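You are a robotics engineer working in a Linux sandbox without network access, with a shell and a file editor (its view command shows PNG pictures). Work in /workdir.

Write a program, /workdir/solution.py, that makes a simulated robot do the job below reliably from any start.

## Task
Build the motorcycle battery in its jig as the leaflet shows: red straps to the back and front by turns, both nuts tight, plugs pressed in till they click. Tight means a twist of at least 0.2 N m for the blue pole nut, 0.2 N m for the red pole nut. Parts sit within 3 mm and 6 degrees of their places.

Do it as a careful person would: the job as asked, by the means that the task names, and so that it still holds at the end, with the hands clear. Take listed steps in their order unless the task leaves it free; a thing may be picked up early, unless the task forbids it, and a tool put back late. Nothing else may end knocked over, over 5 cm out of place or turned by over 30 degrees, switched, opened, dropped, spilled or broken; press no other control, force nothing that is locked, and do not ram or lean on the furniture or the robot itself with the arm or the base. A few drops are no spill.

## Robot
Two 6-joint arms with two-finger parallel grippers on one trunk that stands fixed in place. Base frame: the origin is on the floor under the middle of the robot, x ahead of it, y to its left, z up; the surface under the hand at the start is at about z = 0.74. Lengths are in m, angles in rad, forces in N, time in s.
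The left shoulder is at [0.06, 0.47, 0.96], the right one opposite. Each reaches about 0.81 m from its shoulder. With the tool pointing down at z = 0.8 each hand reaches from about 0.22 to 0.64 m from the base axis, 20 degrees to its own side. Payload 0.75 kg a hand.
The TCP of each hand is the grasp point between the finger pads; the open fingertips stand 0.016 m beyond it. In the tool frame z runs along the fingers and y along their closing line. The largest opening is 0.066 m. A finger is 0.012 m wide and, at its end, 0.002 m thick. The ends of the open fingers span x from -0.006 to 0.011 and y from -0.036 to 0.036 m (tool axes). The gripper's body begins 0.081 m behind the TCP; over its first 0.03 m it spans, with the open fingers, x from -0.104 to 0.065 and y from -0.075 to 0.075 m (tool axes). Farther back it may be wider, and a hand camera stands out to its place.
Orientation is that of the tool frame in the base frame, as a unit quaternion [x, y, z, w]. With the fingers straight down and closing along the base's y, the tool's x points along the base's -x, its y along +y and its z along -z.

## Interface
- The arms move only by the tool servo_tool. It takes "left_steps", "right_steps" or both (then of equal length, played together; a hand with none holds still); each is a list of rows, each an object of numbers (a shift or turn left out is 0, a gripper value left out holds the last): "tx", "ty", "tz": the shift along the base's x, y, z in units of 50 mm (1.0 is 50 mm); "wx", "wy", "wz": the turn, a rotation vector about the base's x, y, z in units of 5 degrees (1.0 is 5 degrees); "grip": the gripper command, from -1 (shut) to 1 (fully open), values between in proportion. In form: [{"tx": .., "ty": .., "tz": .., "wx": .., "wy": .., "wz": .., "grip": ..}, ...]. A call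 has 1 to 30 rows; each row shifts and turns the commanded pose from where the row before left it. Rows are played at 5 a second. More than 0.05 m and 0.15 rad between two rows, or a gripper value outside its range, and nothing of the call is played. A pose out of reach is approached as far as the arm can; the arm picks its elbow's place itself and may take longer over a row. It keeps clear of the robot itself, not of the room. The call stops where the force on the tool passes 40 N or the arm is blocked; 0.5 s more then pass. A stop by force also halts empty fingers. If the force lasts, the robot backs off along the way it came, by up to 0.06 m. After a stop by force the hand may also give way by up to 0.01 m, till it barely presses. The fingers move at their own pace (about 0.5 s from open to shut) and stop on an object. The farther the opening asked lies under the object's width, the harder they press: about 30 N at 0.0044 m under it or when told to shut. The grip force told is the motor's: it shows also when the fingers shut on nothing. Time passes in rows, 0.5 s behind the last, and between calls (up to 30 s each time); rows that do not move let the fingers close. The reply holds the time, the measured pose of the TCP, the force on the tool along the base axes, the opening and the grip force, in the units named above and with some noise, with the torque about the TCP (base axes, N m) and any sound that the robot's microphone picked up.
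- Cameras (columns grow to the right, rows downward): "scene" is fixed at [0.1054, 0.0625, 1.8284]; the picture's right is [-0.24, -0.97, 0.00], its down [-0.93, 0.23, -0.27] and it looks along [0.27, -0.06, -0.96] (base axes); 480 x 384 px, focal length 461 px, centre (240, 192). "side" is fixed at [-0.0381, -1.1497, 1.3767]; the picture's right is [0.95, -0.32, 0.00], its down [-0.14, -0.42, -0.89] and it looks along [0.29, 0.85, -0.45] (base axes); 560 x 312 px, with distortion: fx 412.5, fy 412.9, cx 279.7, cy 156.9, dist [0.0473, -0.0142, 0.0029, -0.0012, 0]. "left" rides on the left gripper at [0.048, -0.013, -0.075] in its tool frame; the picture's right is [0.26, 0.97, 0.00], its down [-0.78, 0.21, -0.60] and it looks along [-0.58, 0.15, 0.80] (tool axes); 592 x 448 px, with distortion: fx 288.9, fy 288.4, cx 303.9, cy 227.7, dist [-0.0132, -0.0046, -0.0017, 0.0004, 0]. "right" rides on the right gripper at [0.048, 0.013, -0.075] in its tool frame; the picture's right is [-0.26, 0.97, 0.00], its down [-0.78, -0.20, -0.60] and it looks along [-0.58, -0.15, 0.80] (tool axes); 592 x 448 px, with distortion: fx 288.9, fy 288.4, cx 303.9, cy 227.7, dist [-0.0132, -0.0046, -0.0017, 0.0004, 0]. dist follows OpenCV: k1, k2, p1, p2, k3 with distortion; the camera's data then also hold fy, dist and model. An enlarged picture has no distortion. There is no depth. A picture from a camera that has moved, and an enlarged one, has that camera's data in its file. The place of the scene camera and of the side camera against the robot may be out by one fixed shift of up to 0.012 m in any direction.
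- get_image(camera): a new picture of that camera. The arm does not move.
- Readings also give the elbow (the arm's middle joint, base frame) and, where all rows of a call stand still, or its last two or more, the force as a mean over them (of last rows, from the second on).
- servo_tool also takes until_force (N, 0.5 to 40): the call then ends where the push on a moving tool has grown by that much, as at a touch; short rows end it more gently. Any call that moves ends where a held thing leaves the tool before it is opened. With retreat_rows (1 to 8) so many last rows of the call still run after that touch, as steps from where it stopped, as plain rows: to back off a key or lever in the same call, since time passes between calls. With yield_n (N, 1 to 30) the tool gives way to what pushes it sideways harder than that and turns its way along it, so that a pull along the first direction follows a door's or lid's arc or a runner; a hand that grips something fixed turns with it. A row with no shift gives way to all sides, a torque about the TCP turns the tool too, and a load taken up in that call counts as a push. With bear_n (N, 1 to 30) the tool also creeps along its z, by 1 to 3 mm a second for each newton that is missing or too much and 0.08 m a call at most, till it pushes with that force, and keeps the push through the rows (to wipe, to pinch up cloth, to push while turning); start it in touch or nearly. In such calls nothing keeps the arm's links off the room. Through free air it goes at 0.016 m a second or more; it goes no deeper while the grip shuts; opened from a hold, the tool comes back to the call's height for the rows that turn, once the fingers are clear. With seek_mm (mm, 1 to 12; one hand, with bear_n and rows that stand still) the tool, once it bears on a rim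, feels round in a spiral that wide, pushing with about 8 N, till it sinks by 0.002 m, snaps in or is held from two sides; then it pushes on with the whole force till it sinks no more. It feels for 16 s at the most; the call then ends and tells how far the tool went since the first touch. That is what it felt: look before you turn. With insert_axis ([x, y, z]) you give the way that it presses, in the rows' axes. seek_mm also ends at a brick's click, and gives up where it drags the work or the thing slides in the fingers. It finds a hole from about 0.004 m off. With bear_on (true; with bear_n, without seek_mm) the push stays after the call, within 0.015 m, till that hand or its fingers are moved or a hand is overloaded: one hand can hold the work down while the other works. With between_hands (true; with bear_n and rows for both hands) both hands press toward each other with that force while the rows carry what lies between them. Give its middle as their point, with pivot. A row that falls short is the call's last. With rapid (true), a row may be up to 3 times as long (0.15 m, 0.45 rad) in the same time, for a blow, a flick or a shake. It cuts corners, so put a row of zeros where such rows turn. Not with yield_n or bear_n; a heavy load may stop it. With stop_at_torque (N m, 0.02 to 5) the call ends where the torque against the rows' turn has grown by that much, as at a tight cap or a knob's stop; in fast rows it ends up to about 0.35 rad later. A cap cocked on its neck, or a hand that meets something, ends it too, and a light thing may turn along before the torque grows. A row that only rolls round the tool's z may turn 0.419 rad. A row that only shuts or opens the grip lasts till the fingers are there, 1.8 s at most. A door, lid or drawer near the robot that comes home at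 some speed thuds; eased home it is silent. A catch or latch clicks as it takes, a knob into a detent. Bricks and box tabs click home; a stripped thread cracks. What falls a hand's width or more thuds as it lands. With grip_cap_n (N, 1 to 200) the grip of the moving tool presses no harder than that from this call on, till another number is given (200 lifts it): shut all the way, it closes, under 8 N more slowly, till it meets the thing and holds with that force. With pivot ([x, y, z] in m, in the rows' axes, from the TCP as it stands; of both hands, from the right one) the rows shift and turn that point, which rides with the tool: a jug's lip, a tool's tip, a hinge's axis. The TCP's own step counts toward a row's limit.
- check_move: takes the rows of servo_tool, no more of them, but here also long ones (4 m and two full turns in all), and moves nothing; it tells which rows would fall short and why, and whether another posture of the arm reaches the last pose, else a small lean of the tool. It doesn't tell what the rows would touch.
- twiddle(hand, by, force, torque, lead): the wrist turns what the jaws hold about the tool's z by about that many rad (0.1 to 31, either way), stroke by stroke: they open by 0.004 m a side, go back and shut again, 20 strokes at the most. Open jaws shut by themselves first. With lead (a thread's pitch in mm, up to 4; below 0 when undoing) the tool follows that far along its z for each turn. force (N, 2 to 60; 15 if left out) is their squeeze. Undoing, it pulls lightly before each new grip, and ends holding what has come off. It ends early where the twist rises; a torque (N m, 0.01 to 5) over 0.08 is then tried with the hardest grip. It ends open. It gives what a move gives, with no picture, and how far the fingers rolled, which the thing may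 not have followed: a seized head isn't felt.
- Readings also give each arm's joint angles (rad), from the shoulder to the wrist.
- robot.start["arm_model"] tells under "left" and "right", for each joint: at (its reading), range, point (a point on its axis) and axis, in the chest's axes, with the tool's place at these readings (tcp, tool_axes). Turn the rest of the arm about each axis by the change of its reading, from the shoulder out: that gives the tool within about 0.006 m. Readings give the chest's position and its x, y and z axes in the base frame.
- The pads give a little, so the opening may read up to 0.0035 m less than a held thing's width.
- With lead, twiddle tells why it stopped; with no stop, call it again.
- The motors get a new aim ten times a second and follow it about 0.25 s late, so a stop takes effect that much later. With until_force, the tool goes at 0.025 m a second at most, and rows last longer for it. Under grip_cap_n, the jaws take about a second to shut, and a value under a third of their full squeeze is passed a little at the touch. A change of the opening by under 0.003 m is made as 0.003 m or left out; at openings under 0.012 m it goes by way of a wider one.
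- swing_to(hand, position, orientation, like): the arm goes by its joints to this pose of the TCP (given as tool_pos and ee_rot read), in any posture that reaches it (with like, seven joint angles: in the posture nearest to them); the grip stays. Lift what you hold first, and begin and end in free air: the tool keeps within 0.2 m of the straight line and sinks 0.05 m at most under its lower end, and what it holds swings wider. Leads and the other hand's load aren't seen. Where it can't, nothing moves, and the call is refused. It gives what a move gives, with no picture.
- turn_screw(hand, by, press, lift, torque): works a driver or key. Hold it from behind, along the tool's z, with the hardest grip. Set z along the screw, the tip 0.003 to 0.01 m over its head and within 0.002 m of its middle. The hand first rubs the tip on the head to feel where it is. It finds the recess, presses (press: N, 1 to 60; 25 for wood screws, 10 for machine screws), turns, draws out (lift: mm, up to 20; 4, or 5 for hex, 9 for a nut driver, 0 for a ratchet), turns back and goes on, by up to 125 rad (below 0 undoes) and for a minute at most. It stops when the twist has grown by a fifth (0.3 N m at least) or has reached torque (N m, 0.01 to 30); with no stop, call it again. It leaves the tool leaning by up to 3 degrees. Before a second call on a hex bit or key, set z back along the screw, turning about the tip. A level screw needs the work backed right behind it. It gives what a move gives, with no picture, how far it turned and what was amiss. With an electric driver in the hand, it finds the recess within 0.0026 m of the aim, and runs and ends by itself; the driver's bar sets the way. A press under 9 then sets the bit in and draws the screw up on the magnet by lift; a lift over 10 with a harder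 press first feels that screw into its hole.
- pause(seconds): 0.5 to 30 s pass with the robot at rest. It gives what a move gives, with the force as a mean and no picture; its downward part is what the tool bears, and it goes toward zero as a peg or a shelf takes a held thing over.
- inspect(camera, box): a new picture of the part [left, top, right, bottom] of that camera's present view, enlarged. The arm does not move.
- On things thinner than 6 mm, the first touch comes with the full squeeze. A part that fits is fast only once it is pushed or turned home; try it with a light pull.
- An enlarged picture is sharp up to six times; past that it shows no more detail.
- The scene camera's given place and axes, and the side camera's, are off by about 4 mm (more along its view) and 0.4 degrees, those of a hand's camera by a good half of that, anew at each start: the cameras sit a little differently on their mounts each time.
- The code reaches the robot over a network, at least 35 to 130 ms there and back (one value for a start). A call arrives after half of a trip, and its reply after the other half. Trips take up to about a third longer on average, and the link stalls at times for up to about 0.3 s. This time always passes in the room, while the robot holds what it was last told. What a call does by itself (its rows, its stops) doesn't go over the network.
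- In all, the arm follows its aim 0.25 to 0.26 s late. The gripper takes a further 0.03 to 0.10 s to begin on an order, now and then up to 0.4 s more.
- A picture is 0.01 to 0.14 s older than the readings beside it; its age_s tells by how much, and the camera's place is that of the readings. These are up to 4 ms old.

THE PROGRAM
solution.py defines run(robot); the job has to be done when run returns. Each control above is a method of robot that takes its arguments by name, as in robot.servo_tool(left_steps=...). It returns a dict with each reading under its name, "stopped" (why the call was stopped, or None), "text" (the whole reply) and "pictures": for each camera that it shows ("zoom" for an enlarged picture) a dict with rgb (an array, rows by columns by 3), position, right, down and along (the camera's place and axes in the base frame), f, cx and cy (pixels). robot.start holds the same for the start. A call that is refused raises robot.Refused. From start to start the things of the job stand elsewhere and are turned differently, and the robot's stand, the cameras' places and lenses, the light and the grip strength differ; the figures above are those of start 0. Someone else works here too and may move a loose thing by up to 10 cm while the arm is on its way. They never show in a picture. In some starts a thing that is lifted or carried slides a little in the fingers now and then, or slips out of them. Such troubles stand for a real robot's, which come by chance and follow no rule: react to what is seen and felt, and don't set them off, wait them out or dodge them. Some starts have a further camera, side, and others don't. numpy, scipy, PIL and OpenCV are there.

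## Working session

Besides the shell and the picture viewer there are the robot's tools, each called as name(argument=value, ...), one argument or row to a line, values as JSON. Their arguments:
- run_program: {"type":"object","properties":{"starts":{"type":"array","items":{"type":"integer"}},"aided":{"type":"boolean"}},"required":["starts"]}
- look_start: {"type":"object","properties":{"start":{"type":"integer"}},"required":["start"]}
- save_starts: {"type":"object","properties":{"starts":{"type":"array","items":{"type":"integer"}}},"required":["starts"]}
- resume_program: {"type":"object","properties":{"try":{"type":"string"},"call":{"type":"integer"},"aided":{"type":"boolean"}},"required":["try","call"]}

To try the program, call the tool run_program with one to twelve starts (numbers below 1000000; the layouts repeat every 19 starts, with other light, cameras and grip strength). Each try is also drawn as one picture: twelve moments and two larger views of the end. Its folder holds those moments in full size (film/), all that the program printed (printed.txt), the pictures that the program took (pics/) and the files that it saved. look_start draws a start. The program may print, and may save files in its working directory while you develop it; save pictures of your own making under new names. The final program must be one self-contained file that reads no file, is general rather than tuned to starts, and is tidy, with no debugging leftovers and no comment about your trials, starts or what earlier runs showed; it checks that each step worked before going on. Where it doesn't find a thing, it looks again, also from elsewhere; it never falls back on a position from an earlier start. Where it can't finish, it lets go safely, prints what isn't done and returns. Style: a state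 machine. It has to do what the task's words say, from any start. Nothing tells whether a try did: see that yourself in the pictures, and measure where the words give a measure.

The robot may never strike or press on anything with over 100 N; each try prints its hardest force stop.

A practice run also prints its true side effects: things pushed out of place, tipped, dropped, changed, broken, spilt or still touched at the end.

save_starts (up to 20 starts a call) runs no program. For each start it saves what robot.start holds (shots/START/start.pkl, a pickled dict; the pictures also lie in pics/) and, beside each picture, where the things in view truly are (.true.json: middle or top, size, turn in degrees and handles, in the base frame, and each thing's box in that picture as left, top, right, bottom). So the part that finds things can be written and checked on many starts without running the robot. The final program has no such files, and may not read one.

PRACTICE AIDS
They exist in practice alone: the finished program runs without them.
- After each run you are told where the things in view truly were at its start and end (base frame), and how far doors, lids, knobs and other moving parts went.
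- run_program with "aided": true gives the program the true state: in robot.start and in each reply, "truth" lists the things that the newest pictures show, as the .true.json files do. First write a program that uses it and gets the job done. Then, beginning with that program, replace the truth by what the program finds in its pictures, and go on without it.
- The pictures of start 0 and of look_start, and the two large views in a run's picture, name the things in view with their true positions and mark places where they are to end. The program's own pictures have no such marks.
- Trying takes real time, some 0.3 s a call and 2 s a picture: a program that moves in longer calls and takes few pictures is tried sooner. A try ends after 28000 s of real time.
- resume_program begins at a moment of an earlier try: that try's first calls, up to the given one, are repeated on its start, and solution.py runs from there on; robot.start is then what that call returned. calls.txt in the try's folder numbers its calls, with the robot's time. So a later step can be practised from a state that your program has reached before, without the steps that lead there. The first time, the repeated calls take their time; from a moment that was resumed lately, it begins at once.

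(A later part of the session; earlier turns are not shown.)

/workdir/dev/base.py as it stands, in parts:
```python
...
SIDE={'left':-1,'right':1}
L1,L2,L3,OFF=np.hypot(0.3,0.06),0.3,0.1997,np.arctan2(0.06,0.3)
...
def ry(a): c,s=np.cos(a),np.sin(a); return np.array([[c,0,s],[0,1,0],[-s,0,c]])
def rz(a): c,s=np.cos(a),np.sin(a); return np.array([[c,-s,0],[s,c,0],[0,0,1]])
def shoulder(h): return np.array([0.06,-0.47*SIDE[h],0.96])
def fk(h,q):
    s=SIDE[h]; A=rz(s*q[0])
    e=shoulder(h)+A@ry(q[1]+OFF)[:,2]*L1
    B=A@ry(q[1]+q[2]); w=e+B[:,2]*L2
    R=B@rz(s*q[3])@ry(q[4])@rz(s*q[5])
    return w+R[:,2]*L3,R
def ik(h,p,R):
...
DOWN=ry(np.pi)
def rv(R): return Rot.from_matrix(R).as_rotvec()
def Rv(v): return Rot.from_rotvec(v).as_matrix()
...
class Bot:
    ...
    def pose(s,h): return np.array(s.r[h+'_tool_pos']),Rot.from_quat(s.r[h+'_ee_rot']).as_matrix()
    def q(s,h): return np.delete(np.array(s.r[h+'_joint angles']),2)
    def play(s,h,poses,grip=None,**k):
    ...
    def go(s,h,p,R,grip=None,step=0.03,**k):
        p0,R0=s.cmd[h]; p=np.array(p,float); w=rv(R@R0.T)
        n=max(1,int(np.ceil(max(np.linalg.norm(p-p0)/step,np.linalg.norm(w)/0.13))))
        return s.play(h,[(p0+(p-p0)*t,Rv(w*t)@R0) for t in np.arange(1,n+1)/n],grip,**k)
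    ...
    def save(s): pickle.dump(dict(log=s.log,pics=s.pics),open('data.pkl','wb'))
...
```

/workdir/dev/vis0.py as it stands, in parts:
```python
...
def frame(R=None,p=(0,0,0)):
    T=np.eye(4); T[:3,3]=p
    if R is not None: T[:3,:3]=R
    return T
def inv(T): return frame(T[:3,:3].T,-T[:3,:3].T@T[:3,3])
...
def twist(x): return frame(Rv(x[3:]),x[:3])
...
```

```bash
cd /workdir/dev; cat > cal3.py <<'E'
from vis0 import *
from scipy.optimize import least_squares
out=pickle.load(open('cal2.pkl','rb'))
XY={11:(.46,.03),15:(.41,-.07),6:(.41,.08)}
def joints(h,q):
    s=SIDE[h]; A=rz(s*q[0]); S=shoulder(h)
    e=S+A@ry(q[1]+OFF)[:,2]*L1; B=A@ry(q[1]+q[2]); w=e+B[:,2]*L2; C=B@rz(s*q[3]); R=C@ry(q[4])@rz(s*q[5])
    return np.array([S,S,e,w,w,w]),np.array([[0,0,s],A[:,1],A[:,1],s*B[:,2],C[:,1],s*R[:,2]]),w+R[:,2]*L3,R
def grav(h,q,com=(-0.012,0,-0.12)):
    P,A,p,R=joints(h,q); g=np.array([0,0,-9.81]); t=np.zeros(6)
    for m,c,n in((0.8,(P[1]+P[2])/2*0+P[1]+(P[2]-P[1])*.7,2),(0.7,P[2]+(P[3]-P[2])*.6,3),(0.75,p+R@np.array(com),6)):
        t[:n]+=(np.cross(c-P[:n],m*g)*A[:n]).sum(1)
    return t
if __name__=='__main__':
  for st in out:
    for h in SIDE:
        O=[o for o in out[st] if o['h']==h]; W=frame(None,(*XY[st],.74))
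        M=np.mean([o['mount'] for o in O],0); u,_,v=np.linalg.svd(M[:3,:3]); M[:3,:3]=u@v
        for o in O: o['true']=W@inv(o['T'])@inv(M); o['g']=grav(h,o['q'])
        def res(x,mode):
            r=[]
            for o in O:
                dq=x[:6].copy()
                if mode>=1: dq+=x[15:21]*o['g']
                if mode>=2: dq+=x[21:27]*np.tanh(o['g']/0.03)
                p,R=fk(h,o['q']+dq); T=frame(R,p+x[12:15])@twist(x[6:12])
                r.append(np.r_[(o['true'][:3,3]-T[:3,3])/0.001,rv(o['true'][:3,:3]@T[:3,:3].T)/0.005])
            return np.array(r)
        sig=np.r_[[.05]*6,[.003]*3,[.005]*3,[.02]*3,[.02]*6,[.02]*6]
        for mode in(0,1,2):
            s=least_squares(lambda x:np.r_[res(x,mode).ravel(),x/sig],np.zeros(27),loss='soft_l1'); r=res(s.x,mode)
            print(st,h,mode,'rms mm',np.round(r[:,:3].std(0),2),'deg',np.round(np.degrees(r[:,3:].std(0)*.005),2))
        print('   off',np.round(np.degrees(s.x[:6]),1),'mnt',np.round(s.x[6:9]*1e3,1),np.round(np.degrees(s.x[9:12]),1),'base',np.round(s.x[12:15]*1e3,1),'c',np.round(np.degrees(s.x[15:21]),2),'b',np.round(np.degrees(s.x[21:]),2))
E
python3 cal3.py
```

```text
11 left 0 rms mm [0.46 0.37 0.56] deg [0.11 0.11 0.09]
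11 left 1 rms mm [0.45 0.34 0.53] deg [0.1  0.11 0.09]
11 left 2 rms mm [0.45 0.34 0.53] deg [0.11 0.11 0.08]
   off [-1.   0.   1.2  3.6  1.8 -1.1] mnt [-0.2 -1.9  0.9] [0.1 0.1 0. ] base [ 6.7 -6.2  0.4] c [ 0.   -0.   -0.42  0.14  0.56  0.03] b [ 0.    0.    0.17  0.02 -0.03  0.07]
11 right 0 rms mm [0.46 0.41 0.46] deg [0.15 0.18 0.11]
11 right 1 rms mm [0.47 0.41 0.42] deg [0.13 0.15 0.1 ]
11 right 2 rms mm [0.47 0.41 0.42] deg [0.13 0.15 0.1 ]
   off [ 0.7  0.4  1.  -1.8 -0.7 -0.7] mnt [-0.  -0.2  6.8] [ 0.1 -0.  -0. ] base [-2.3 -9.3  3.2] c [ 0.   -0.02 -0.31  0.55  0.46  0.03] b [ 0.    0.06  0.15  0.01 -0.2   0.05]
15 left 0 rms mm [0.35 0.23 0.3 ] deg [0.12 0.17 0.09]
15 left 1 rms mm [0.34 0.21 0.29] deg [0.11 0.11 0.09]
15 left 2 rms mm [0.34 0.22 0.29] deg [0.11 0.11 0.09]
   off [ 0.6  0.2  0.4 -1.4  1.3 -1.4] mnt [0.8 0.4 6.1] [0.2 0.3 0. ] base [  7.7 -10.1   2.4] c [ 0.   -0.03 -0.02  0.57  0.14  0.01] b [-0.    0.04  0.07  0.01  0.22  0.05]
15 right 0 rms mm [0.29 0.38 0.27] deg [0.11 0.12 0.15]
15 right 1 rms mm [0.28 0.37 0.25] deg [0.1  0.11 0.13]
15 right 2 rms mm [0.27 0.36 0.25] deg [0.09 0.1  0.12]
   off [ 0.1  0.3  0.6 -0.3  0.7 -0.3] mnt [1.1 1.2 2.4] [-0.1  0.1 -0. ] base [  3.4 -10.    1.1] c [ 0.   -0.01 -0.21  0.09  0.3  -0.01] b [0.   0.04 0.1  0.02 0.   0.18]
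6 left 0 rms mm [0.3  4.16 0.36] deg [0.18 0.14 0.06]
6 left 1 rms mm [0.3  4.15 0.37] deg [0.15 0.11 0.06]
6 left 2 rms mm [0.32 4.14 0.37] deg [0.16 0.11 0.06]
   off [ 0.5  0.1 -0.6 -1.6 -1.3 -2.9] mnt [-1.7  0.7  5.1] [0.  0.2 0. ] base [ -6.6 -11.4   0.1] c [0.   0.02 0.08 0.45 0.25 0.01] b [-0.    0.01 -0.1   0.05  0.    0.09]
6 right 0 rms mm [0.42 0.49 0.46] deg [0.17 0.23 0.12]
6 right 1 rms mm [0.45 0.53 0.49] deg [0.13 0.1  0.1 ]
6 right 2 rms mm [0.47 0.53 0.49] deg [0.13 0.1  0.09]
   off [ 0.8  0.3  0.7 -3.3  0.8  3.4] mnt [-0.2  1.5 -0.3] [ 0.1 -0.   0. ] base [ 1.7 -5.3  7.3] c [-0.    0.03 -0.19  1.17  0.63  0.  ] b [-0.    0.05  0.11  0.04  0.19  0.07]
```

```bash
cd /workdir/dev; cat > fr.py <<'E'
from cal3 import *
for st in (11,6):
    D=pickle.load(open(f'../runs/006_start{st}/data.pkl','rb'))
    for h in SIDE:
        L=[l for l in D['log'] if l['h']==h]; prev=None; rows=[]
        for l in L:
            r=l['r']; qc=ik(h,*l['cmd']); p=np.array(r[h+'_tool_pos']); R=Rot.from_quat(r[h+'_ee_rot']).as_matrix(); q=ik(h,p,R)
            P,A,_,_=joints(h,q); F=np.array(r[h+'_contact_force']); M=np.array(r[h+'_torque'])
            tau=((np.cross(p-P,F)+M)*A).sum(1)
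            if prev is not None: rows.append(np.r_[qc-prev,qc-q,grav(h,q),tau,l['cmd'][0]-p])
            prev=qc
        a=np.array(rows)
        if st==11 and h=='left':
            for x in a[:16]: print(np.round(x[:6],2),np.round(x[6:12]*1000,0),np.round(x[18:24],2),np.round(x[24:]*1000,1))
        for j in range(6):
            m=np.abs(a[:,j])>0.035; X=np.c_[np.sign(a[m,j]),np.ones(m.sum()),a[m,12+j]]; c=np.linalg.lstsq(X,a[m,6+j],rcond=None)[0]
            k=np.polyfit(a[:,6+j],a[:,18+j],1)
            print(st,h,j,'band,const,grav mrad',np.round(c*1000,1),'res',np.round((a[m,6+j]-X@c).std()*1000,1),'tau/err',np.round(k,2))
E
python3 fr.py
```

```text
[ 0.56  0.81 -0.81 -0.09 -0.38 -2.77] [  1. -11.  20.   5. -54.  -1.] [-0.1   0.41  1.18 -0.01  0.8  -0.02] [ 2.1 -5.5  2.5]
[-0.02  0.35 -0.53  0.07  0.41  0.07] [ -7. -34.  57.  11. -61.  -0.] [-0.5   0.96  1.35 -0.18  1.01  0.01] [ 3.1 -0.5  3.1]
[-0.32 -0.62  1.    0.55 -0.66  0.08] [ -3. -31.  30.  26. -46. -22.] [ 0.2   0.28 -0.7   0.13 -0.47 -0.04] [1.2 0.7 9.1]
[ 0.06 -0.04  0.04  0.1   0.1   0.1 ] [  7. -28.  27.  22. -42. -16.] [-0.33  0.23 -0.58  0.02 -0.55 -0.  ] [-1.8 -2.6  6.7]
[-0.06  0.04 -0.04 -0.1  -0.1  -0.1 ] [ -1.  -4.  15.  18. -49. -23.] [0.65 0.26 1.13 0.02 0.74 0.02] [ 5.5 -1.2  0.9]
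[-0.06  0.04 -0.04 -0.1  -0.1  -0.1 ] [ -4.  -6.  19.  27. -55. -32.] [-0.05  0.59  1.1  -0.11  0.51  0.03] [ 5.4 -0.4  1.6]
[ 0.06 -0.04  0.04  0.1   0.1   0.1 ] [  9. -31.  29.  22. -42. -10.] [-0.64  0.21 -0.63 -0.1  -0.58 -0.01] [-2.8 -3.3  8.7]
[-0.06  0.4  -0.5   0.09  0.45  0.41] [ -3.  -9.   9.   8. -34.  -6.] [ 0.59 -0.19  0.42  0.07  0.45  0.02] [ 5.5 -0.8  2.7]
[ 0.66 -0.23  0.09 -1.18 -0.03  0.49] [  6. -38.  36. -28. -42.  24.] [ 0.46  0.37 -0.67  0.02 -0.72 -0.03] [ 0.1  0.4 11.4]
[-0.43  0.14 -0.12  0.79  0.03  0.57] [  4.  -3.   1. -10. -30.  11.] [ 0.11  0.5   1.12 -0.11  0.74 -0.01] [ 4.3 -3.2  1.9]
[ 0.13  0.24 -0.54 -0.22  0.44  0.24] [  9.  -1.  -4. -22. -13.   8.] [-0.19  0.69  1.27 -0.1   1.06  0.01] [ 1.8 -2.8  1.8]
[-0.15 -0.59  1.25  0.56 -1.08  0.17] [  5. -15.   2. -20. -22.  24.] [ 0.19  0.27 -0.52  0.1  -0.28 -0.01] [ 3.  -0.3  6.7]
[ 0.06 -0.04  0.04  0.1   0.1   0.1 ] [ 11. -15.   1. -15. -12.  17.] [-0.21  0.64 -0.38 -0.04 -0.49 -0.03] [-1.1 -2.   5.7]
[-0.06  0.04 -0.04 -0.1  -0.1  -0.1 ] [  8.  11. -15. -28. -24.  20.] [-0.17  0.14  0.62 -0.1   0.29  0.01] [ 6.2 -3.5  0.3]
[-0.06  0.04 -0.04 -0.1  -0.1  -0.1 ] [ 10.  13. -17. -40. -26.  39.] [-0.12  0.27  0.95 -0.16  0.44 -0.03] [ 6.7 -3.7  0.6]
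[ 0.06 -0.04  0.04  0.1   0.1   0.1 ] [ 11. -15.   2. -14. -16.  21.] [-0.38  0.04 -0.93  0.02 -0.61 -0.02] [-0.7 -2.8  6.6]
11 left 0 band,const,grav mrad [2.7 2.8 0. ] res 7.5 tau/err [-0.94 -0.03]
11 left 1 band,const,grav mrad [11.7  5.7 -2.5] res 9.6 tau/err [4.66 0.27]
11 left 2 band,const,grav mrad [  5.3 203.7 -56.8] res 16.2 tau/err [-12.5   0.2]
11 left 3 band,const,grav mrad [  4.2  -1.4 -36.1] res 19.3 tau/err [-0.45 -0.01]
11 left 4 band,const,grav mrad [  4.9 -22.5  51.3] res 19.1 tau/err [-5.35 -0.06]
11 left 5 band,const,grav mrad [  2.5  -2.  -11.1] res 18.6 tau/err [-0.28  0.  ]
11 right 0 band,const,grav mrad [ 0.5 -1.1  0. ] res 6.0 tau/err [2.07 0.08]
11 right 1 band,const,grav mrad [13.2 24.8 -5.7] res 9.1 tau/err [-5.44 -0.01]
11 right 2 band,const,grav mrad [ 6.4 14.6 -3.1] res 17.0 tau/err [-14.    -0.07]
11 right 3 band,const,grav mrad [ 4.8 -2.8 20.5] res 19.4 tau/err [-0.79 -0.  ]
11 right 4 band,const,grav mrad [  7.2 -21.4  55.8] res 15.2 tau/err [ 0.52 -0.09]
11 right 5 band,const,grav mrad [   2.6    5.9 -497.7] res 12.0 tau/err [ 0.15 -0.  ]
6 left 0 band,const,grav mrad [1.1 2.6 0. ] res 6.9 tau/err [1.65 0.  ]
6 left 1 band,const,grav mrad [13.4 13.7 -4. ] res 10.6 tau/err [10.07  0.21]
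6 left 2 band,const,grav mrad [  6.5 142.2 -38.7] res 18.1 tau/err [-21.27   0.33]
6 left 3 band,const,grav mrad [  3.2  -2.4 -24.7] res 15.8 tau/err [-0.64  0.01]
6 left 4 band,const,grav mrad [  6.9 -18.  101.6] res 17.3 tau/err [-3.07 -0.02]
6 left 5 band,const,grav mrad [   1.3    6.9 -253.5] res 13.7 tau/err [ 0.23 -0.  ]
6 right 0 band,const,grav mrad [ 1.1 -2.4  0. ] res 8.0 tau/err [ 0.98 -0.  ]
6 right 1 band,const,grav mrad [12.7 44.7 -9.9] res 20.4 tau/err [0.01 0.12]
6 right 2 band,const,grav mrad [  2.1 -27.6  16.2] res 47.3 tau/err [-2.13  0.02]
6 right 3 band,const,grav mrad [ 6.6  0.2 27. ] res 18.2 tau/err [-0.92 -0.01]
6 right 4 band,const,grav mrad [  7.  -39.8  67.5] res 33.3 tau/err [-0.21 -0.06]
6 right 5 band,const,grav mrad [   3.4    1.  -552.2] res 14.4 tau/err [ 0.19 -0.  ]
```

```bash
cd /workdir/dev; cat > fr.py <<'E'
from cal3 import *
for st in (11,6,15):
    D=pickle.load(open(f'../runs/006_start{st}/data.pkl','rb'))
    for h in SIDE:
        L=[l for l in D['log'] if l['h']==h]
        Q=np.array([ik(h,np.array(l['r'][h+'_tool_pos']),Rot.from_quat(l['r'][h+'_ee_rot']).as_matrix()) for l in L]); G=np.array([grav(h,q) for q in Q])
        def res(x):
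            C=np.array([ik(h,l['cmd'][0]+x[:3],l['cmd'][1]@Rv(x[3:6])) for l in L]); s=np.zeros(6); out=[]
            for k in range(1,len(L)):
                s=np.clip(s+C[k]-C[k-1],-x[6:12],x[6:12]); out.append(C[k]-Q[k]-s-x[12:18]*G[k])
            return np.array(out)
        s=least_squares(lambda x:np.r_[res(x).ravel(),x[12:]*0.05],np.r_[np.zeros(6),[.005]*6,np.zeros(6)],x_scale=.001,loss='soft_l1',f_scale=.003)
        print(st,h,'off',np.round(s.x[:6]*1000,1),'band',np.round(s.x[6:12]*1000,1),'grav',np.round(s.x[12:]*1000,1),'res',np.round(res(s.x).std(0)*1000,1))
        if st==11 and h=='left':
            print(np.round(np.c_[res(s.x)*1000,Q[1:]*100][:24]).astype(int))
E
python3 fr.py
```

```text
11 left off [ -0.4   1.1   7.2  15.  -10.7  -1. ] band [ 2.9 14.   7.2  3.9  3.5  2.6] grav [  0.   -3.1  -1.3 -18.  -14.6 -19.3] res [2.3 3.7 4.9 2.4 3.5 3.2]
[[   0    2   -4    3    0    4   84   46  123  -10  111 -249]
 [  -3    0    3    2   -2   -2   83   84   66   -3  153 -242]
 [  -4   -1   -2    2    5   -6   50   21  169   51   85 -232]
 [  -1    3   -3    0   -1   -2   55   17  173   61   95 -223]
 [  -2   -2   -2    2    2   -2   50   19  171   51   86 -232]
 [  -3   -3    2    8   -2   -9   44   23  166   40   76 -241]
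 [   2   -1   -2   -2    2    6   49   21  169   51   85 -234]
 [  -5    5   -8   -3    3    3   44   59  122   62  129 -193]
 [  -1    0   -1   -1    2   -3  109   40  128  -53  127 -147]
 [  -1    2   -3    1   -5    1   67   50  119   25  129  -88]
 [  -1   14  -22   -1   12    2   79   74   65    4  171  -64]
 [  -1    2    0   -1   -2   -1   65   17  189   59   65  -48]
 [   0    0    1   -2   -2    0   70   13  194   69   73  -38]
 [   2   -1   -3   -1   -3    1   64   14  191   60   65  -48]
 [   3    3   -6   -6   -2   10   58   18  187   51   55  -60]
 [  -1    1    0    5   -2   -4   64   17  189   59   64  -48]
 [  -1   -2    4   -1   -3    1  117   46  132  -61  130  -47]
 [   5    3   -4   -1    0   -3   90   69   91  -15  145  -42]
 [   3    0   -4   -1    4    2   95   70   77  -19  165  -25]
 [  -1   -1    0    3    1    3  114   62   92  -38  159   46]
 [   2    0    1    0   -2    1  116   37  139  -44  124   64]
 [  -1   -1    0   -1   -1   -2  122   33  143  -35  133   74]
 [   1   -3    3    0    0    0  117   34  141  -43  124   64]
 [   0    0   -3    5    2   -3  111   38  137  -54  113   54]]
11 right off [ -0.7   0.5   5.5 -14.  -12.2  -2.3] band [ 1.6 12.9  6.8  4.4  3.2  2.8] grav [  0.   -2.7  -2.1 -17.  -11.7 -25.3] res [2.4 3.7 4.  3.2 4.1 3.5]
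6 left off [  0.4   0.5   7.5  15.  -14.2   1.1] band [ 1.7 13.7  7.8  4.6  4.7  2.4] grav [ -0.   -2.9  -2.1 -14.1   3.7  59.6] res [2.4 3.7 4.5 2.4 3.6 2.8]Traceback (most recent call last):
  File "/workdir/dev/fr.py", line 12, in <module>
    s=least_squares(lambda x:np.r_[res(x).ravel(),x[12:]*0.05],np.r_[np.zeros(6),[.005]*6,np.zeros(6)],x_scale=.001,loss='soft_l1',f_scale=.003)
    return func(*args, **kwargs)
    result = trf(vector_fun.fun, vector_fun.jac, x0, f0, J0, lb, ub, ftol, xtol,
                 gtol, max_nfev, x_scale, loss_function, tr_solver,
                 tr_options.copy(), verbose, callback=callback_wrapped)
    return trf_no_bounds(
        fun, jac, x0, f0, J0, ftol, xtol, gtol, max_nfev, x_scale,
        loss_function, tr_solver, tr_options, verbose, callback=callback)
    f_new = fun(x_new)
    self._update_fun()
    ~~~~~~~~~~~~~~~~^^
    self.f = self.fun_wrapped(xp_copy(self.x))
             ~~~~~~~~~~~~~~~~^^^^^^^^^^^^^^^^^
    return np.atleast_1d(self.fun(x))
                         ~~~~~~~~^^^
    return self.f(x, *self.args, **self.kwargs)
           ~~~~~~^^^^^^^^^^^^^^^^^^^^^^^^^^^^^^
  File "/workdir/dev/fr.py", line 12, in <lambda>
    s=least_squares(lambda x:np.r_[res(x).ravel(),x[12:]*0.05],np.r_[np.zeros(6),[.005]*6,np.zeros(6)],x_scale=.001,loss='soft_l1',f_scale=.003)
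                                   ~~~^^^
  File "/workdir/dev/fr.py", line 8, in res
    C=np.array([ik(h,l['cmd'][0]+x[:3],l['cmd'][1]@Rv(x[3:6])) for l in L]); s=np.zeros(6); out=[]
ValueError: setting an array element with a sequence. The requested array has an inhomogeneous shape after 1 dimensions. The detected shape was (59,) + inhomogeneous part.
```

```bash
cd /workdir/dev; cat > e3.py <<'E'
def run(robot):
    b=Bot(robot); h='left'
    b.cmd[h]=(b.cmd[h][0]+[0,0,0.0],DOWN)
    b.go(h,[0.40,0.12,0.93],DOWN)
    def show(tag,q0):
        r=b.r; q=ik(h,*b.pose(h)); c=ik(h,*b.cmd[h])
        print(tag,'c',np.round((c-q0)*1000).astype(int),'q',np.round((q-q0)*1000,1),'p',np.round((b.pose(h)[0]-fk(h,q0)[0])*1000,1),r[h+'_contact_force'],r[h+'_torque'])
    q0=ik(h,*b.cmd[h])
    show('0',q0)
    for i in range(2): b.play(h,[b.cmd[h]]); show('z',q0)
    for j,st in((0,.002),(1,.007),(2,.004),(3,.003),(4,.003)):
        for k in (1,2,3,4,3,2,1,0,-1,-2,-3,-4,0):
            q=q0.copy(); q[j]+=k*st; b.play(h,[fk(h,q)]); show('j%d'%j,q0)
    for d in ([0,0,.03],[0,0,0],[0.02,0,0],[0,0,0]):
        b.go(h,fk(h,q0)[0]+d,DOWN); show('m',q0)
        for i in range(2): b.play(h,[b.cmd[h]]); show('z',q0)
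    b.save()
E
cat base.py e3.py > ../solution.py
```

```text
(no output)
```

run_program(
  starts=[6],
)

```text
start 6: the program ran to its end; ended at 62 s after 80 calls; force stops 0; side effects: none; picture: runs/007_start6/film.png
truly, at the start (base frame, m): minus end group middle [0.39, 0.352, 0.816], turned -90.0 degrees; small plate group middle [0.39, 0.46, 0.8], turned -90.0 degrees; small plate group middle [0.39, 0.28, 0.8], turned -90.0 degrees; small plate group middle [0.39, 0.388, 0.8], turned -90.0 degrees; small plate group middle [0.39, 0.316, 0.8], turned -90.0 degrees; plus end group middle [0.39, 0.424, 0.816], turned 90.0 degrees; small battery cover middle [0.477, -0.177, 0.758], turned 100.0 degrees; post seal middle [0.223, -0.28, 0.744], turned 173.0 degrees; terminal bush middle [0.228, -0.122, 0.744], turned 140.0 degrees; post seal middle [0.397, -0.06, 0.744], turned 34.0 degrees; terminal bush middle [0.443, -0.287, 0.744], turned -51.0 degrees; blue pole nut middle [0.274, -0.066, 0.747], turned -120.0 degrees; red pole nut middle [0.271, -0.141, 0.747], turned -71.0 degrees; filler plug middle [0.294, -0.263, 0.759], turned -90.0 degrees; filler plug middle [0.33, -0.263, 0.759], turned -90.0 degrees; filler plug middle [0.366, -0.263, 0.759], turned -90.0 degrees
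truly, at the end (base frame, m): minus end group middle [0.39, 0.352, 0.816], turned -90.0 degrees; small plate group middle [0.39, 0.46, 0.8], turned -90.0 degrees; small plate group middle [0.39, 0.28, 0.8], turned -90.0 degrees; small plate group middle [0.39, 0.388, 0.8], turned -90.0 degrees; small plate group middle [0.39, 0.316, 0.8], turned -90.0 degrees; plus end group middle [0.39, 0.424, 0.816], turned 90.0 degrees; small battery cover middle [0.477, -0.177, 0.758], turned 100.0 degrees; post seal middle [0.223, -0.28, 0.744], turned 173.0 degrees; terminal bush middle [0.228, -0.122, 0.744], turned 140.0 degrees; post seal middle [0.397, -0.06, 0.744], turned 34.0 degrees; terminal bush middle [0.443, -0.287, 0.744], turned -51.0 degrees; blue pole nut middle [0.274, -0.066, 0.747], turned -120.0 degrees; red pole nut middle [0.271, -0.141, 0.747], turned -71.0 degrees; filler plug middle [0.294, -0.263, 0.759], turned -90.0 degrees; filler plug middle [0.33, -0.263, 0.759], turned -90.0 degrees; filler plug middle [0.366, -0.263, 0.759], turned -90.0 degrees
.7] [-1.0, -0.1, -0.4] [-0.07, -0.04, 0.01]
j4 c [0 0 0 0 9 0] q [ 0.1  7.7 -7.1 -2.5 24.9 -1.4] p [-2.   2.7 -1.6] [-0.7, 0.7, -0.1] [-0.08, -0.03, -0.01]
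j4 c [0 0 0 0 6 0] q [ 0.1  6.6 -5.4 -2.5 24.2 -1.4] p [-2.2  2.9 -1.6] [-1.0, 1.5, -1.4] [-0.04, 0.0, -0.02]
j4 c [0 0 0 0 3 0] q [ 0.1  6.6 -5.6 -2.5 24.5 -1.4] p [-2.2  2.9 -1.5] [-1.3, 2.5, -0.8] [-0.06, -0.02, -0.01]
j4 c [0 0 0 0 0 0] q [ 0.1  8.1 -8.2 -2.6 20.  -1.4] p [-1.1  1.8 -1.5] [1.0, -0.7, 0.1] [0.03, 0.05, -0.02]
j4 c [ 0  0  0  0 -3  0] q [ 0.1  8.1 -8.2 -2.6 20.  -1.4] p [-1.1  1.8 -1.5] [0.4, -0.8, 0.3] [0.04, 0.05, -0.01]
j4 c [ 0  0  0  0 -6  0] q [ 0.2  8.3 -8.6 -2.6 20.2 -1.2] p [-1.1  1.7 -1.5] [-1.9, 1.2, -0.2] [0.01, 0.01, 0.02]
j4 c [ 0  0  0  0 -9  0] q [ 0.3  6.3 -5.3 -2.7 10.4 -1.2] p [-0.3  0.9 -1.5] [0.3, 0.5, -0.1] [0.04, 0.05, 0.03]
j4 c [  0   0   0   0 -12   0] q [ 0.3  6.3 -5.3 -2.7 10.4 -1.2] p [-0.3  0.9 -1.5] [0.2, 0.1, 0.1] [0.02, 0.04, 0.0]
j4 c [0 0 0 0 0 0] q [ 0.4  6.2 -2.4 -2.7  7.6 -1. ] p [-0.5  1.  -2.3] [1.8, -2.4, -0.2] [0.06, 0.0, 0.0]
m c [  0 -20 -69   0  89   0] q [ -0.1   6.  -59.4  -2.3  93.   -1.8] p [-2.   2.8 14.7] [-0.2, -0.7, -2.1] [-0.03, -0.09, -0.03]
z c [  0 -20 -69   0  89   0] q [  0.5   4.7 -58.9  -3.7  92.5  -1. ] p [-2.   2.8 15.2] [0.3, -0.4, -0.6] [-0.04, -0.07, -0.03]
z c [  0 -20 -69   0  89   0] q [  0.7   4.8 -61.2  -3.7  94.6  -0.7] p [-2.   2.6 15.8] [0.2, 0.1, -1.5] [-0.02, -0.06, -0.02]
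m c [0 0 0 0 0 0] q [ -0.3   4.9 -10.9  -1.3  15.9  -2.1] p [0.  0.6 0.8] [1.4, -1.5, 0.2] [0.05, 0.1, -0.07]
z c [0 0 0 0 0 0] q [ -0.3   5.1 -10.5  -1.3  15.3  -2.1] p [0.  0.6 0.6] [1.1, -1.1, 0.6] [0.07, 0.05, 0.04]
z c [0 0 0 0 0 0] q [-0.3  4.7 -9.2 -1.3 14.4 -2.1] p [-0.1  0.7  0.4] [0.1, -0.9, 0.8] [0.03, 0.06, -0.02]
m c [-29  52 -88   0  36 -29] q [-28.5  44.6 -71.   -3.   37.6 -25.9] p [17.2  3.5 -1.2] [-3.2, 3.4, -0.7] [-0.06, 0.01, 0.03]
z c [-29  52 -88   0  36 -29] q [-28.6  45.8 -73.7  -3.   39.1 -28.1] p [17.5  3.3 -1. ] [-2.8, 2.0, -0.5] [-0.05, -0.06, -0.01]
z c [-29  52 -88   0  36 -29] q [-28.6  46.3 -74.8  -3.   39.8 -28.1] p [17.6  3.2 -0.9] [-2.6, 2.3, -1.2] [-0.02, -0.08, 0.02]
m c [0 0 0 0 0 0] q [ -0.8  26.3 -14.   -2.5  18.9  -6.3] p [ 0.   1.3 -8.7] [3.9, -3.5, -0.1] [0.03, 0.02, 0.02]
z c [0 0 0 0 0 0] q [ -0.4  25.9 -13.8  -2.5  19.   -5.9] p [-0.2  1.2 -8.6] [2.9, -2.8, -0.9] [-0.02, -0.07, 0.0]
z c [0 0 0 0 0 0] q [ -0.4  25.2 -13.3  -2.5  19.2  -5.9] p [-0.3  1.3 -8.4] [2.7, -2.4, -0.3] [-0.01, -0.03, 0.03]
```

```bash
cd /workdir; d=$(ls -d runs/* | tail -1); cat $d/printed.txt | tr -s ' ' | head -62
```

```text
0 c [0 0 0 0 0 0] q [-3.6 -3.2 6.2 0.2 19.6 -9.6] p [-2.6 5.1 -0.2] [-1.7, 2.1, -0.1] [0.06, 0.05, 0.04]
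z c [0 0 0 0 0 0] q [-3.2 0. 2.6 0.2 20.1 -9.2] p [-2.2 4.4 -0.7] [-1.9, 1.6, -0.1] [0.04, 0.06, -0.01]
z c [0 0 0 0 0 0] q [-3. 0.7 1.1 0.2 20.9 -9.1] p [-2.1 4.2 -0.6] [-2.3, 2.6, 0.4] [0.05, 0.01, 0.0]
j0 c [2 0 0 0 0 0] q [-2.9 0.9 0.4 0.2 18.5 -6.9] p [-1.7 3.7 -0.5] [-2.8, 1.7, -0.8] [0.01, -0.01, 0.01]
j0 c [4 0 0 0 0 0] q [-1.2 1.2 -0.9 0.2 19.5 -5.2] p [-2.2 3. -0.3] [-0.5, 2.7, 0.5] [0.07, 0.03, -0.01]
j0 c [6 0 0 0 0 0] q [ 3.2 -0.3 1.2 -2.6 16.1 -2.2] p [-3.2 1.8 -0.2] [-0.5, 1.5, 0.7] [0.02, 0.03, -0.02]
j0 c [8 0 0 0 0 0] q [ 6.5 1.4 -0.5 -2.6 16.1 -2.9] p [-4.1 0.4 -0.5] [-1.7, 1.8, -1.0] [0.0, 0.01, 0.01]
j0 c [6 0 0 0 0 0] q [ 6.5 1.9 -1.3 -2.6 16.5 -2.9] p [-4. 0.3 -0.5] [-1.9, 2.3, -0.8] [0.0, -0.04, 0.03]
j0 c [4 0 0 0 0 0] q [ 6.5 1.8 -1.5 -2.6 16.7 -2.9] p [-4. 0.3 -0.4] [-2.6, 2.5, -0.5] [-0.02, -0.06, 0.05]
j0 c [2 0 0 0 0 0] q [ 6.5 2.3 -2.4 -2.6 17.1 -4.9] p [-3.9 0.2 -0.4] [-1.2, 1.0, 0.1] [0.05, -0.02, 0.03]
j0 c [0 0 0 0 0 0] q [ 4.4 2. -1.8 -2.6 16.9 -3.1] p [-3.2 1. -0.4] [-0.6, 1.5, 0.3] [0.0, 0.02, -0.03]
j0 c [-2 0 0 0 0 0] q [ 2.2 2.8 -4.6 -2.7 18.8 -3.3] p [-2.2 1.5 -0. ] [-1.8, 2.4, -0.1] [0.01, -0.05, 0.03]
j0 c [-4 0 0 0 0 0] q [-0.3 3. -5. -2.7 18.9 -3.7] p [-1.3 2.3 -0. ] [-2.3, 1.7, 0.5] [-0.02, -0.08, -0.02]
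j0 c [-6 0 0 0 0 0] q [-2.8 3.3 -5.1 -2.7 18.8 -4.2] p [-0.4 3.1 -0.1] [-1.8, 1.9, 0.1] [0.03, -0.01, 0.0]
j0 c [-8 0 0 0 0 0] q [-6. 2.8 -4. -1.3 16.7 -5.7] p [ 0.6 3.9 -0.2] [-0.8, 2.4, 0.4] [0.01, -0.03, -0.04]
j0 c [0 0 0 0 0 0] q [-6.3 2.7 -4.2 -1.3 17. -4. ] p [ 0.7 4. -0.1] [-0.9, 1.1, -0.1] [0.01, 0.03, -0.02]
j1 c [0 7 0 0 0 0] q [-1. 4.2 -3.1 -2.7 15.9 -2.5] p [-1. 2.5 -1.1] [-2.2, 1.9, -0.5] [-0.07, -0.04, 0.0]
j1 c [ 0 14 0 0 0 0] q [-0.5 10.5 -4.1 -4. 17.6 -1.6] p [-1.2 2.7 -3.9] [-0.8, 1.0, 0.4] [0.03, 0.09, -0.01]
j1 c [ 0 21 0 0 0 0] q [-1. 17.9 -4. -1. 15.8 -0.7] p [-1.4 2.4 -7.5] [-2.2, 1.7, 0.6] [0.01, -0.04, 0.0]
j1 c [ 0 28 0 0 0 0] q [-0.8 19.8 -2.5 -1. 12.4 -0.6] p [-1.3 2.2 -8.9] [-0.9, 0.3, -0.4] [0.05, 0.07, 0.01]
j1 c [ 0 21 0 0 0 0] q [-1.4 20.6 -2.7 0.4 13.2 -1.5] p [-1.4 2.3 -9.2] [-0.2, 0.8, -0.2] [-0.11, -0.04, 0.01]
j1 c [ 0 14 0 0 0 0] q [-0.8 21.5 -4.7 0.5 20. -0.9] p [-2.2 2.7 -9. ] [-0.8, 1.7, -0.5] [-0.01, -0.08, 0.0]
j1 c [0 7 0 0 0 0] q [-0.4 20.7 -3.5 -0.9 18.2 -0.2] p [-2.1 2.7 -9. ] [-0.4, 1.5, -1.4] [0.01, -0.01, 0.0]
j1 c [0 0 0 0 0 0] q [-0.8 20.3 -3.3 -1. 12.7 -0.6] p [-1.2 2.1 -8.9] [1.6, -1.3, 0.2] [0.06, 0.06, 0.02]
j1 c [ 0 -7 0 0 0 0] q [-0.8 19.7 -2.9 -1. 12.9 -0.6] p [-1.3 2.2 -8.7] [1.1, -0.9, -1.5] [-0.07, -0.09, -0.03]
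j1 c [ 0 -14 0 0 0 0] q [-0.4 20. -5.1 -0.9 20.4 1.8] p [-2.1 2.7 -8.2] [0.0, -0.1, -0.8] [-0.08, -0.04, -0.05]
j1 c [ 0 -21 0 0 0 0] q [-0.2 8.7 -6.5 -4. 21.9 -1.4] p [-1.4 2.7 -2.3] [1.8, -1.1, -0.7] [0.07, 0.02, -0.04]
j1 c [ 0 -28 0 0 0 0] q [-0.3 7.1 -7.3 -4.1 21.4 -3.5] p [-1.1 2.5 -1.3] [0.4, 0.4, -0.9] [0.02, -0.02, 0.03]
j1 c [0 0 0 0 0 0] q [-0.3 6.3 -7.3 -4.1 16.7 -3.5] p [-0.4 1.8 -0.9] [-1.1, 0.1, -0.3] [-0.07, -0.06, 0.01]
j2 c [0 0 4 0 0 0] q [-1. 5.6 -3.7 -2.7 15.2 -4.5] p [-0.8 2.3 -1.6] [2.5, -2.1, 1.4] [0.04, 0.05, -0.02]
j2 c [0 0 8 0 0 0] q [-0.2 6.6 0.8 -4.1 13.9 -3.3] p [-1.6 2.9 -3.4] [1.7, -0.7, 0.4] [0.09, 0.02, -0.01]
j2 c [ 0 0 12 0 0 0] q [-0.3 6.2 5. -4. 13. -3.4] p [-2.2 3.6 -4.4] [0.7, -0.2, 0.1] [-0.09, -0.05, -0.02]
j2 c [ 0 0 16 0 0 0] q [-0.6 5.5 7.5 -2.6 12.5 -4. ] p [-2.7 3.9 -4.8] [1.3, -1.6, 0.2] [0.05, 0.07, -0.01]
j2 c [ 0 0 12 0 0 0] q [-0.1 5.8 9.2 -4. 14.8 -3.3] p [-3.3 4.6 -5.4] [-1.2, 1.0, -0.6] [-0.05, -0.04, 0.0]
j2 c [0 0 8 0 0 0] q [-0.1 5.6 8.8 -3.9 18.2 -3.3] p [-3.7 5. -5.2] [-1.7, 3.1, -1.2] [-0.08, -0.07, -0.01]
j2 c [0 0 4 0 0 0] q [-0.4 6.8 5.7 -2.5 18.6 -3.9] p [-3.3 4.4 -4.9] [-2.0, 2.4, 0.0] [0.03, 0.03, 0.01]
j2 c [0 0 0 0 0 0] q [-0.6 6.5 -2.5 -2.6 18.6 -4. ] p [-1.7 2.9 -2.4] [-2.2, 2.5, -1.4] [-0.07, -0.02, 0.04]
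j2 c [ 0 0 -4 0 0 0] q [ 0.1 6.7 -3.1 -4.1 17.7 -3. ] p [-1.5 2.6 -2.3] [-1.8, 2.7, 0.0] [0.01, 0.03, 0.02]
j2 c [ 0 0 -8 0 0 0] q [ 0.1 7. -4.4 -4.1 18.6 -3. ] p [-1.4 2.5 -2.1] [-1.9, 1.5, 0.1] [-0.03, 0.02, 0.03]
j2 c [ 0 0 -12 0 0 0] q [ -0.5 6.8 -13.7 -1.3 19.6 -4.2] p [0. 0.7 0.7] [-0.5, 0.6, 0.5] [0.04, 0.06, 0.0]
j2 c [ 0 0 -16 0 0 0] q [ -0.5 7.3 -14.5 -1.3 20. -4.2] p [0.1 0.6 0.7] [-1.8, 1.4, -0.7] [0.03, 0.03, -0.01]
j2 c [0 0 0 0 0 0] q [ -0.3 6.9 -10.1 -2.7 17.4 -3.8] p [-0.2 1.2 -0.4] [1.6, -1.2, 1.2] [0.05, 0.02, -0.01]
j3 c [0 0 0 3 0 0] q [-0.5 6.9 -6.9 -2.7 14.3 -3.9] p [-0.3 1.4 -1.3] [1.4, -1.9, 1.0] [0.06, 0.04, 0.01]
j3 c [0 0 0 6 0 0] q [-0.3 6.7 -6.3 -2.7 13.8 -3.7] p [-0.4 1.4 -1.4] [1.6, -1.7, 0.9] [0.07, 0.03, 0.03]
j3 c [0 0 0 9 0 0] q [-0.9 7.3 -6.9 6. 19.3 -4.2] p [-2.1 1.1 -1.5] [-0.5, 1.9, -1.2] [-0.05, -0.02, 0.01]
j3 c [ 0 0 0 12 0 0] q [-0.9 7.3 -6.9 6. 19.3 -4.2] p [-2.1 1.1 -1.5] [-0.1, 0.0, -0.5] [-0.01, 0.0, -0.02]
j3 c [0 0 0 9 0 0] q [-0.8 7.5 -7.3 6. 19.5 -4. ] p [-2.1 1. -1.5] [-0.7, 0.6, -0.2] [0.0, -0.02, 0.0]
j3 c [0 0 0 6 0 0] q [-0.8 7.5 -7.3 6. 19.5 -4. ] p [-2.1 1. -1.5] [-0.9, 0.5, -0.8] [0.0, -0.05, 0.0]
j3 c [0 0 0 3 0 0] q [-0.3 6.4 -4.8 3.1 15.3 -5. ] p [-1.7 1.1 -1.7] [0.5, -0.9, 0.3] [0.02, 0.07, 0.01]
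j3 c [0 0 0 0 0 0] q [-0.5 6.2 -4.4 3.1 15.2 -5.1] p [-1.7 1.2 -1.7] [0.8, -0.3, 1.0] [0.04, 0.07, 0.03]
j3 c [ 0 0 0 -3 0 0] q [-0.5 6.3 -4.2 3.1 14.9 -5.1] p [-1.7 1.2 -1.8] [-0.3, -0.1, 0.3] [-0.01, 0.01, 0.0]
j3 c [ 0 0 0 -6 0 0] q [ 0.2 7. -5.4 -6.9 19.7 -0.3] p [-1. 2.8 -1.8] [-2.6, 2.2, 0.7] [-0.06, -0.03, -0.02]
j3 c [ 0 0 0 -9 0 0] q [ 0.2 7. -5.7 -6.9 20. -0.3] p [-1. 2.8 -1.7] [-1.6, 2.4, 0.3] [-0.02, -0.02, 0.0]
j3 c [ 0 0 0 -12 0 0] q [ 0.4 7.2 -6.1 -9.8 20.2 -1.5] p [-0.6 3.1 -1.7] [0.0, 1.1, 0.4] [0.0, 0.06, -0.01]
j3 c [0 0 0 0 0 0] q [ 0.1 6.5 -5.7 -4.1 17.6 -1. ] p [-1. 2.1 -1.5] [0.0, 0.4, 0.5] [0.03, 0.01, 0.0]
j4 c [0 0 0 0 3 0] q [-0.3 5.8 -4.2 -2.7 15.4 -1.8] p [-1. 2. -1.6] [0.2, 1.1, -0.5] [0.0, -0.1, 0.03]
j4 c [0 0 0 0 6 0] q [-0.3 5.8 -4.2 -2.7 15.4 -1.8] p [-1. 2. -1.6] [-0.3, 0.9, -1.2] [-0.06, -0.06, 0.0]
j4 c [0 0 0 0 9 0] q [ 0.7 6.7 -5.2 -4. 22.6 -0.5] p [-2. 2.7 -1.7] [-1.4, 1.0, -0.7] [-0.1, -0.01, 0.02]
j4 c [ 0 0 0 0 12 0] q [ 0.1 7.7 -6.9 -2.5 24.6 -1.4] p [-2. 2.7 -1.7] [-1.0, -0.1, -0.4] [-0.07, -0.04, 0.01]
j4 c [0 0 0 0 9 0] q [ 0.1 7.7 -7.1 -2.5 24.9 -1.4] p [-2. 2.7 -1.6] [-0.7, 0.7, -0.1] [-0.08, -0.03, -0.01]
j4 c [0 0 0 0 6 0] q [ 0.1 6.6 -5.4 -2.5 24.2 -1.4] p [-2.2 2.9 -1.6] [-1.0, 1.5, -1.4] [-0.04, 0.0, -0.02]
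j4 c [0 0 0 0 3 0] q [ 0.1 6.6 -5.6 -2.5 24.5 -1.4] p [-2.2 2.9 -1.5] [-1.3, 2.5, -0.8] [-0.06, -0.02, -0.01]
```

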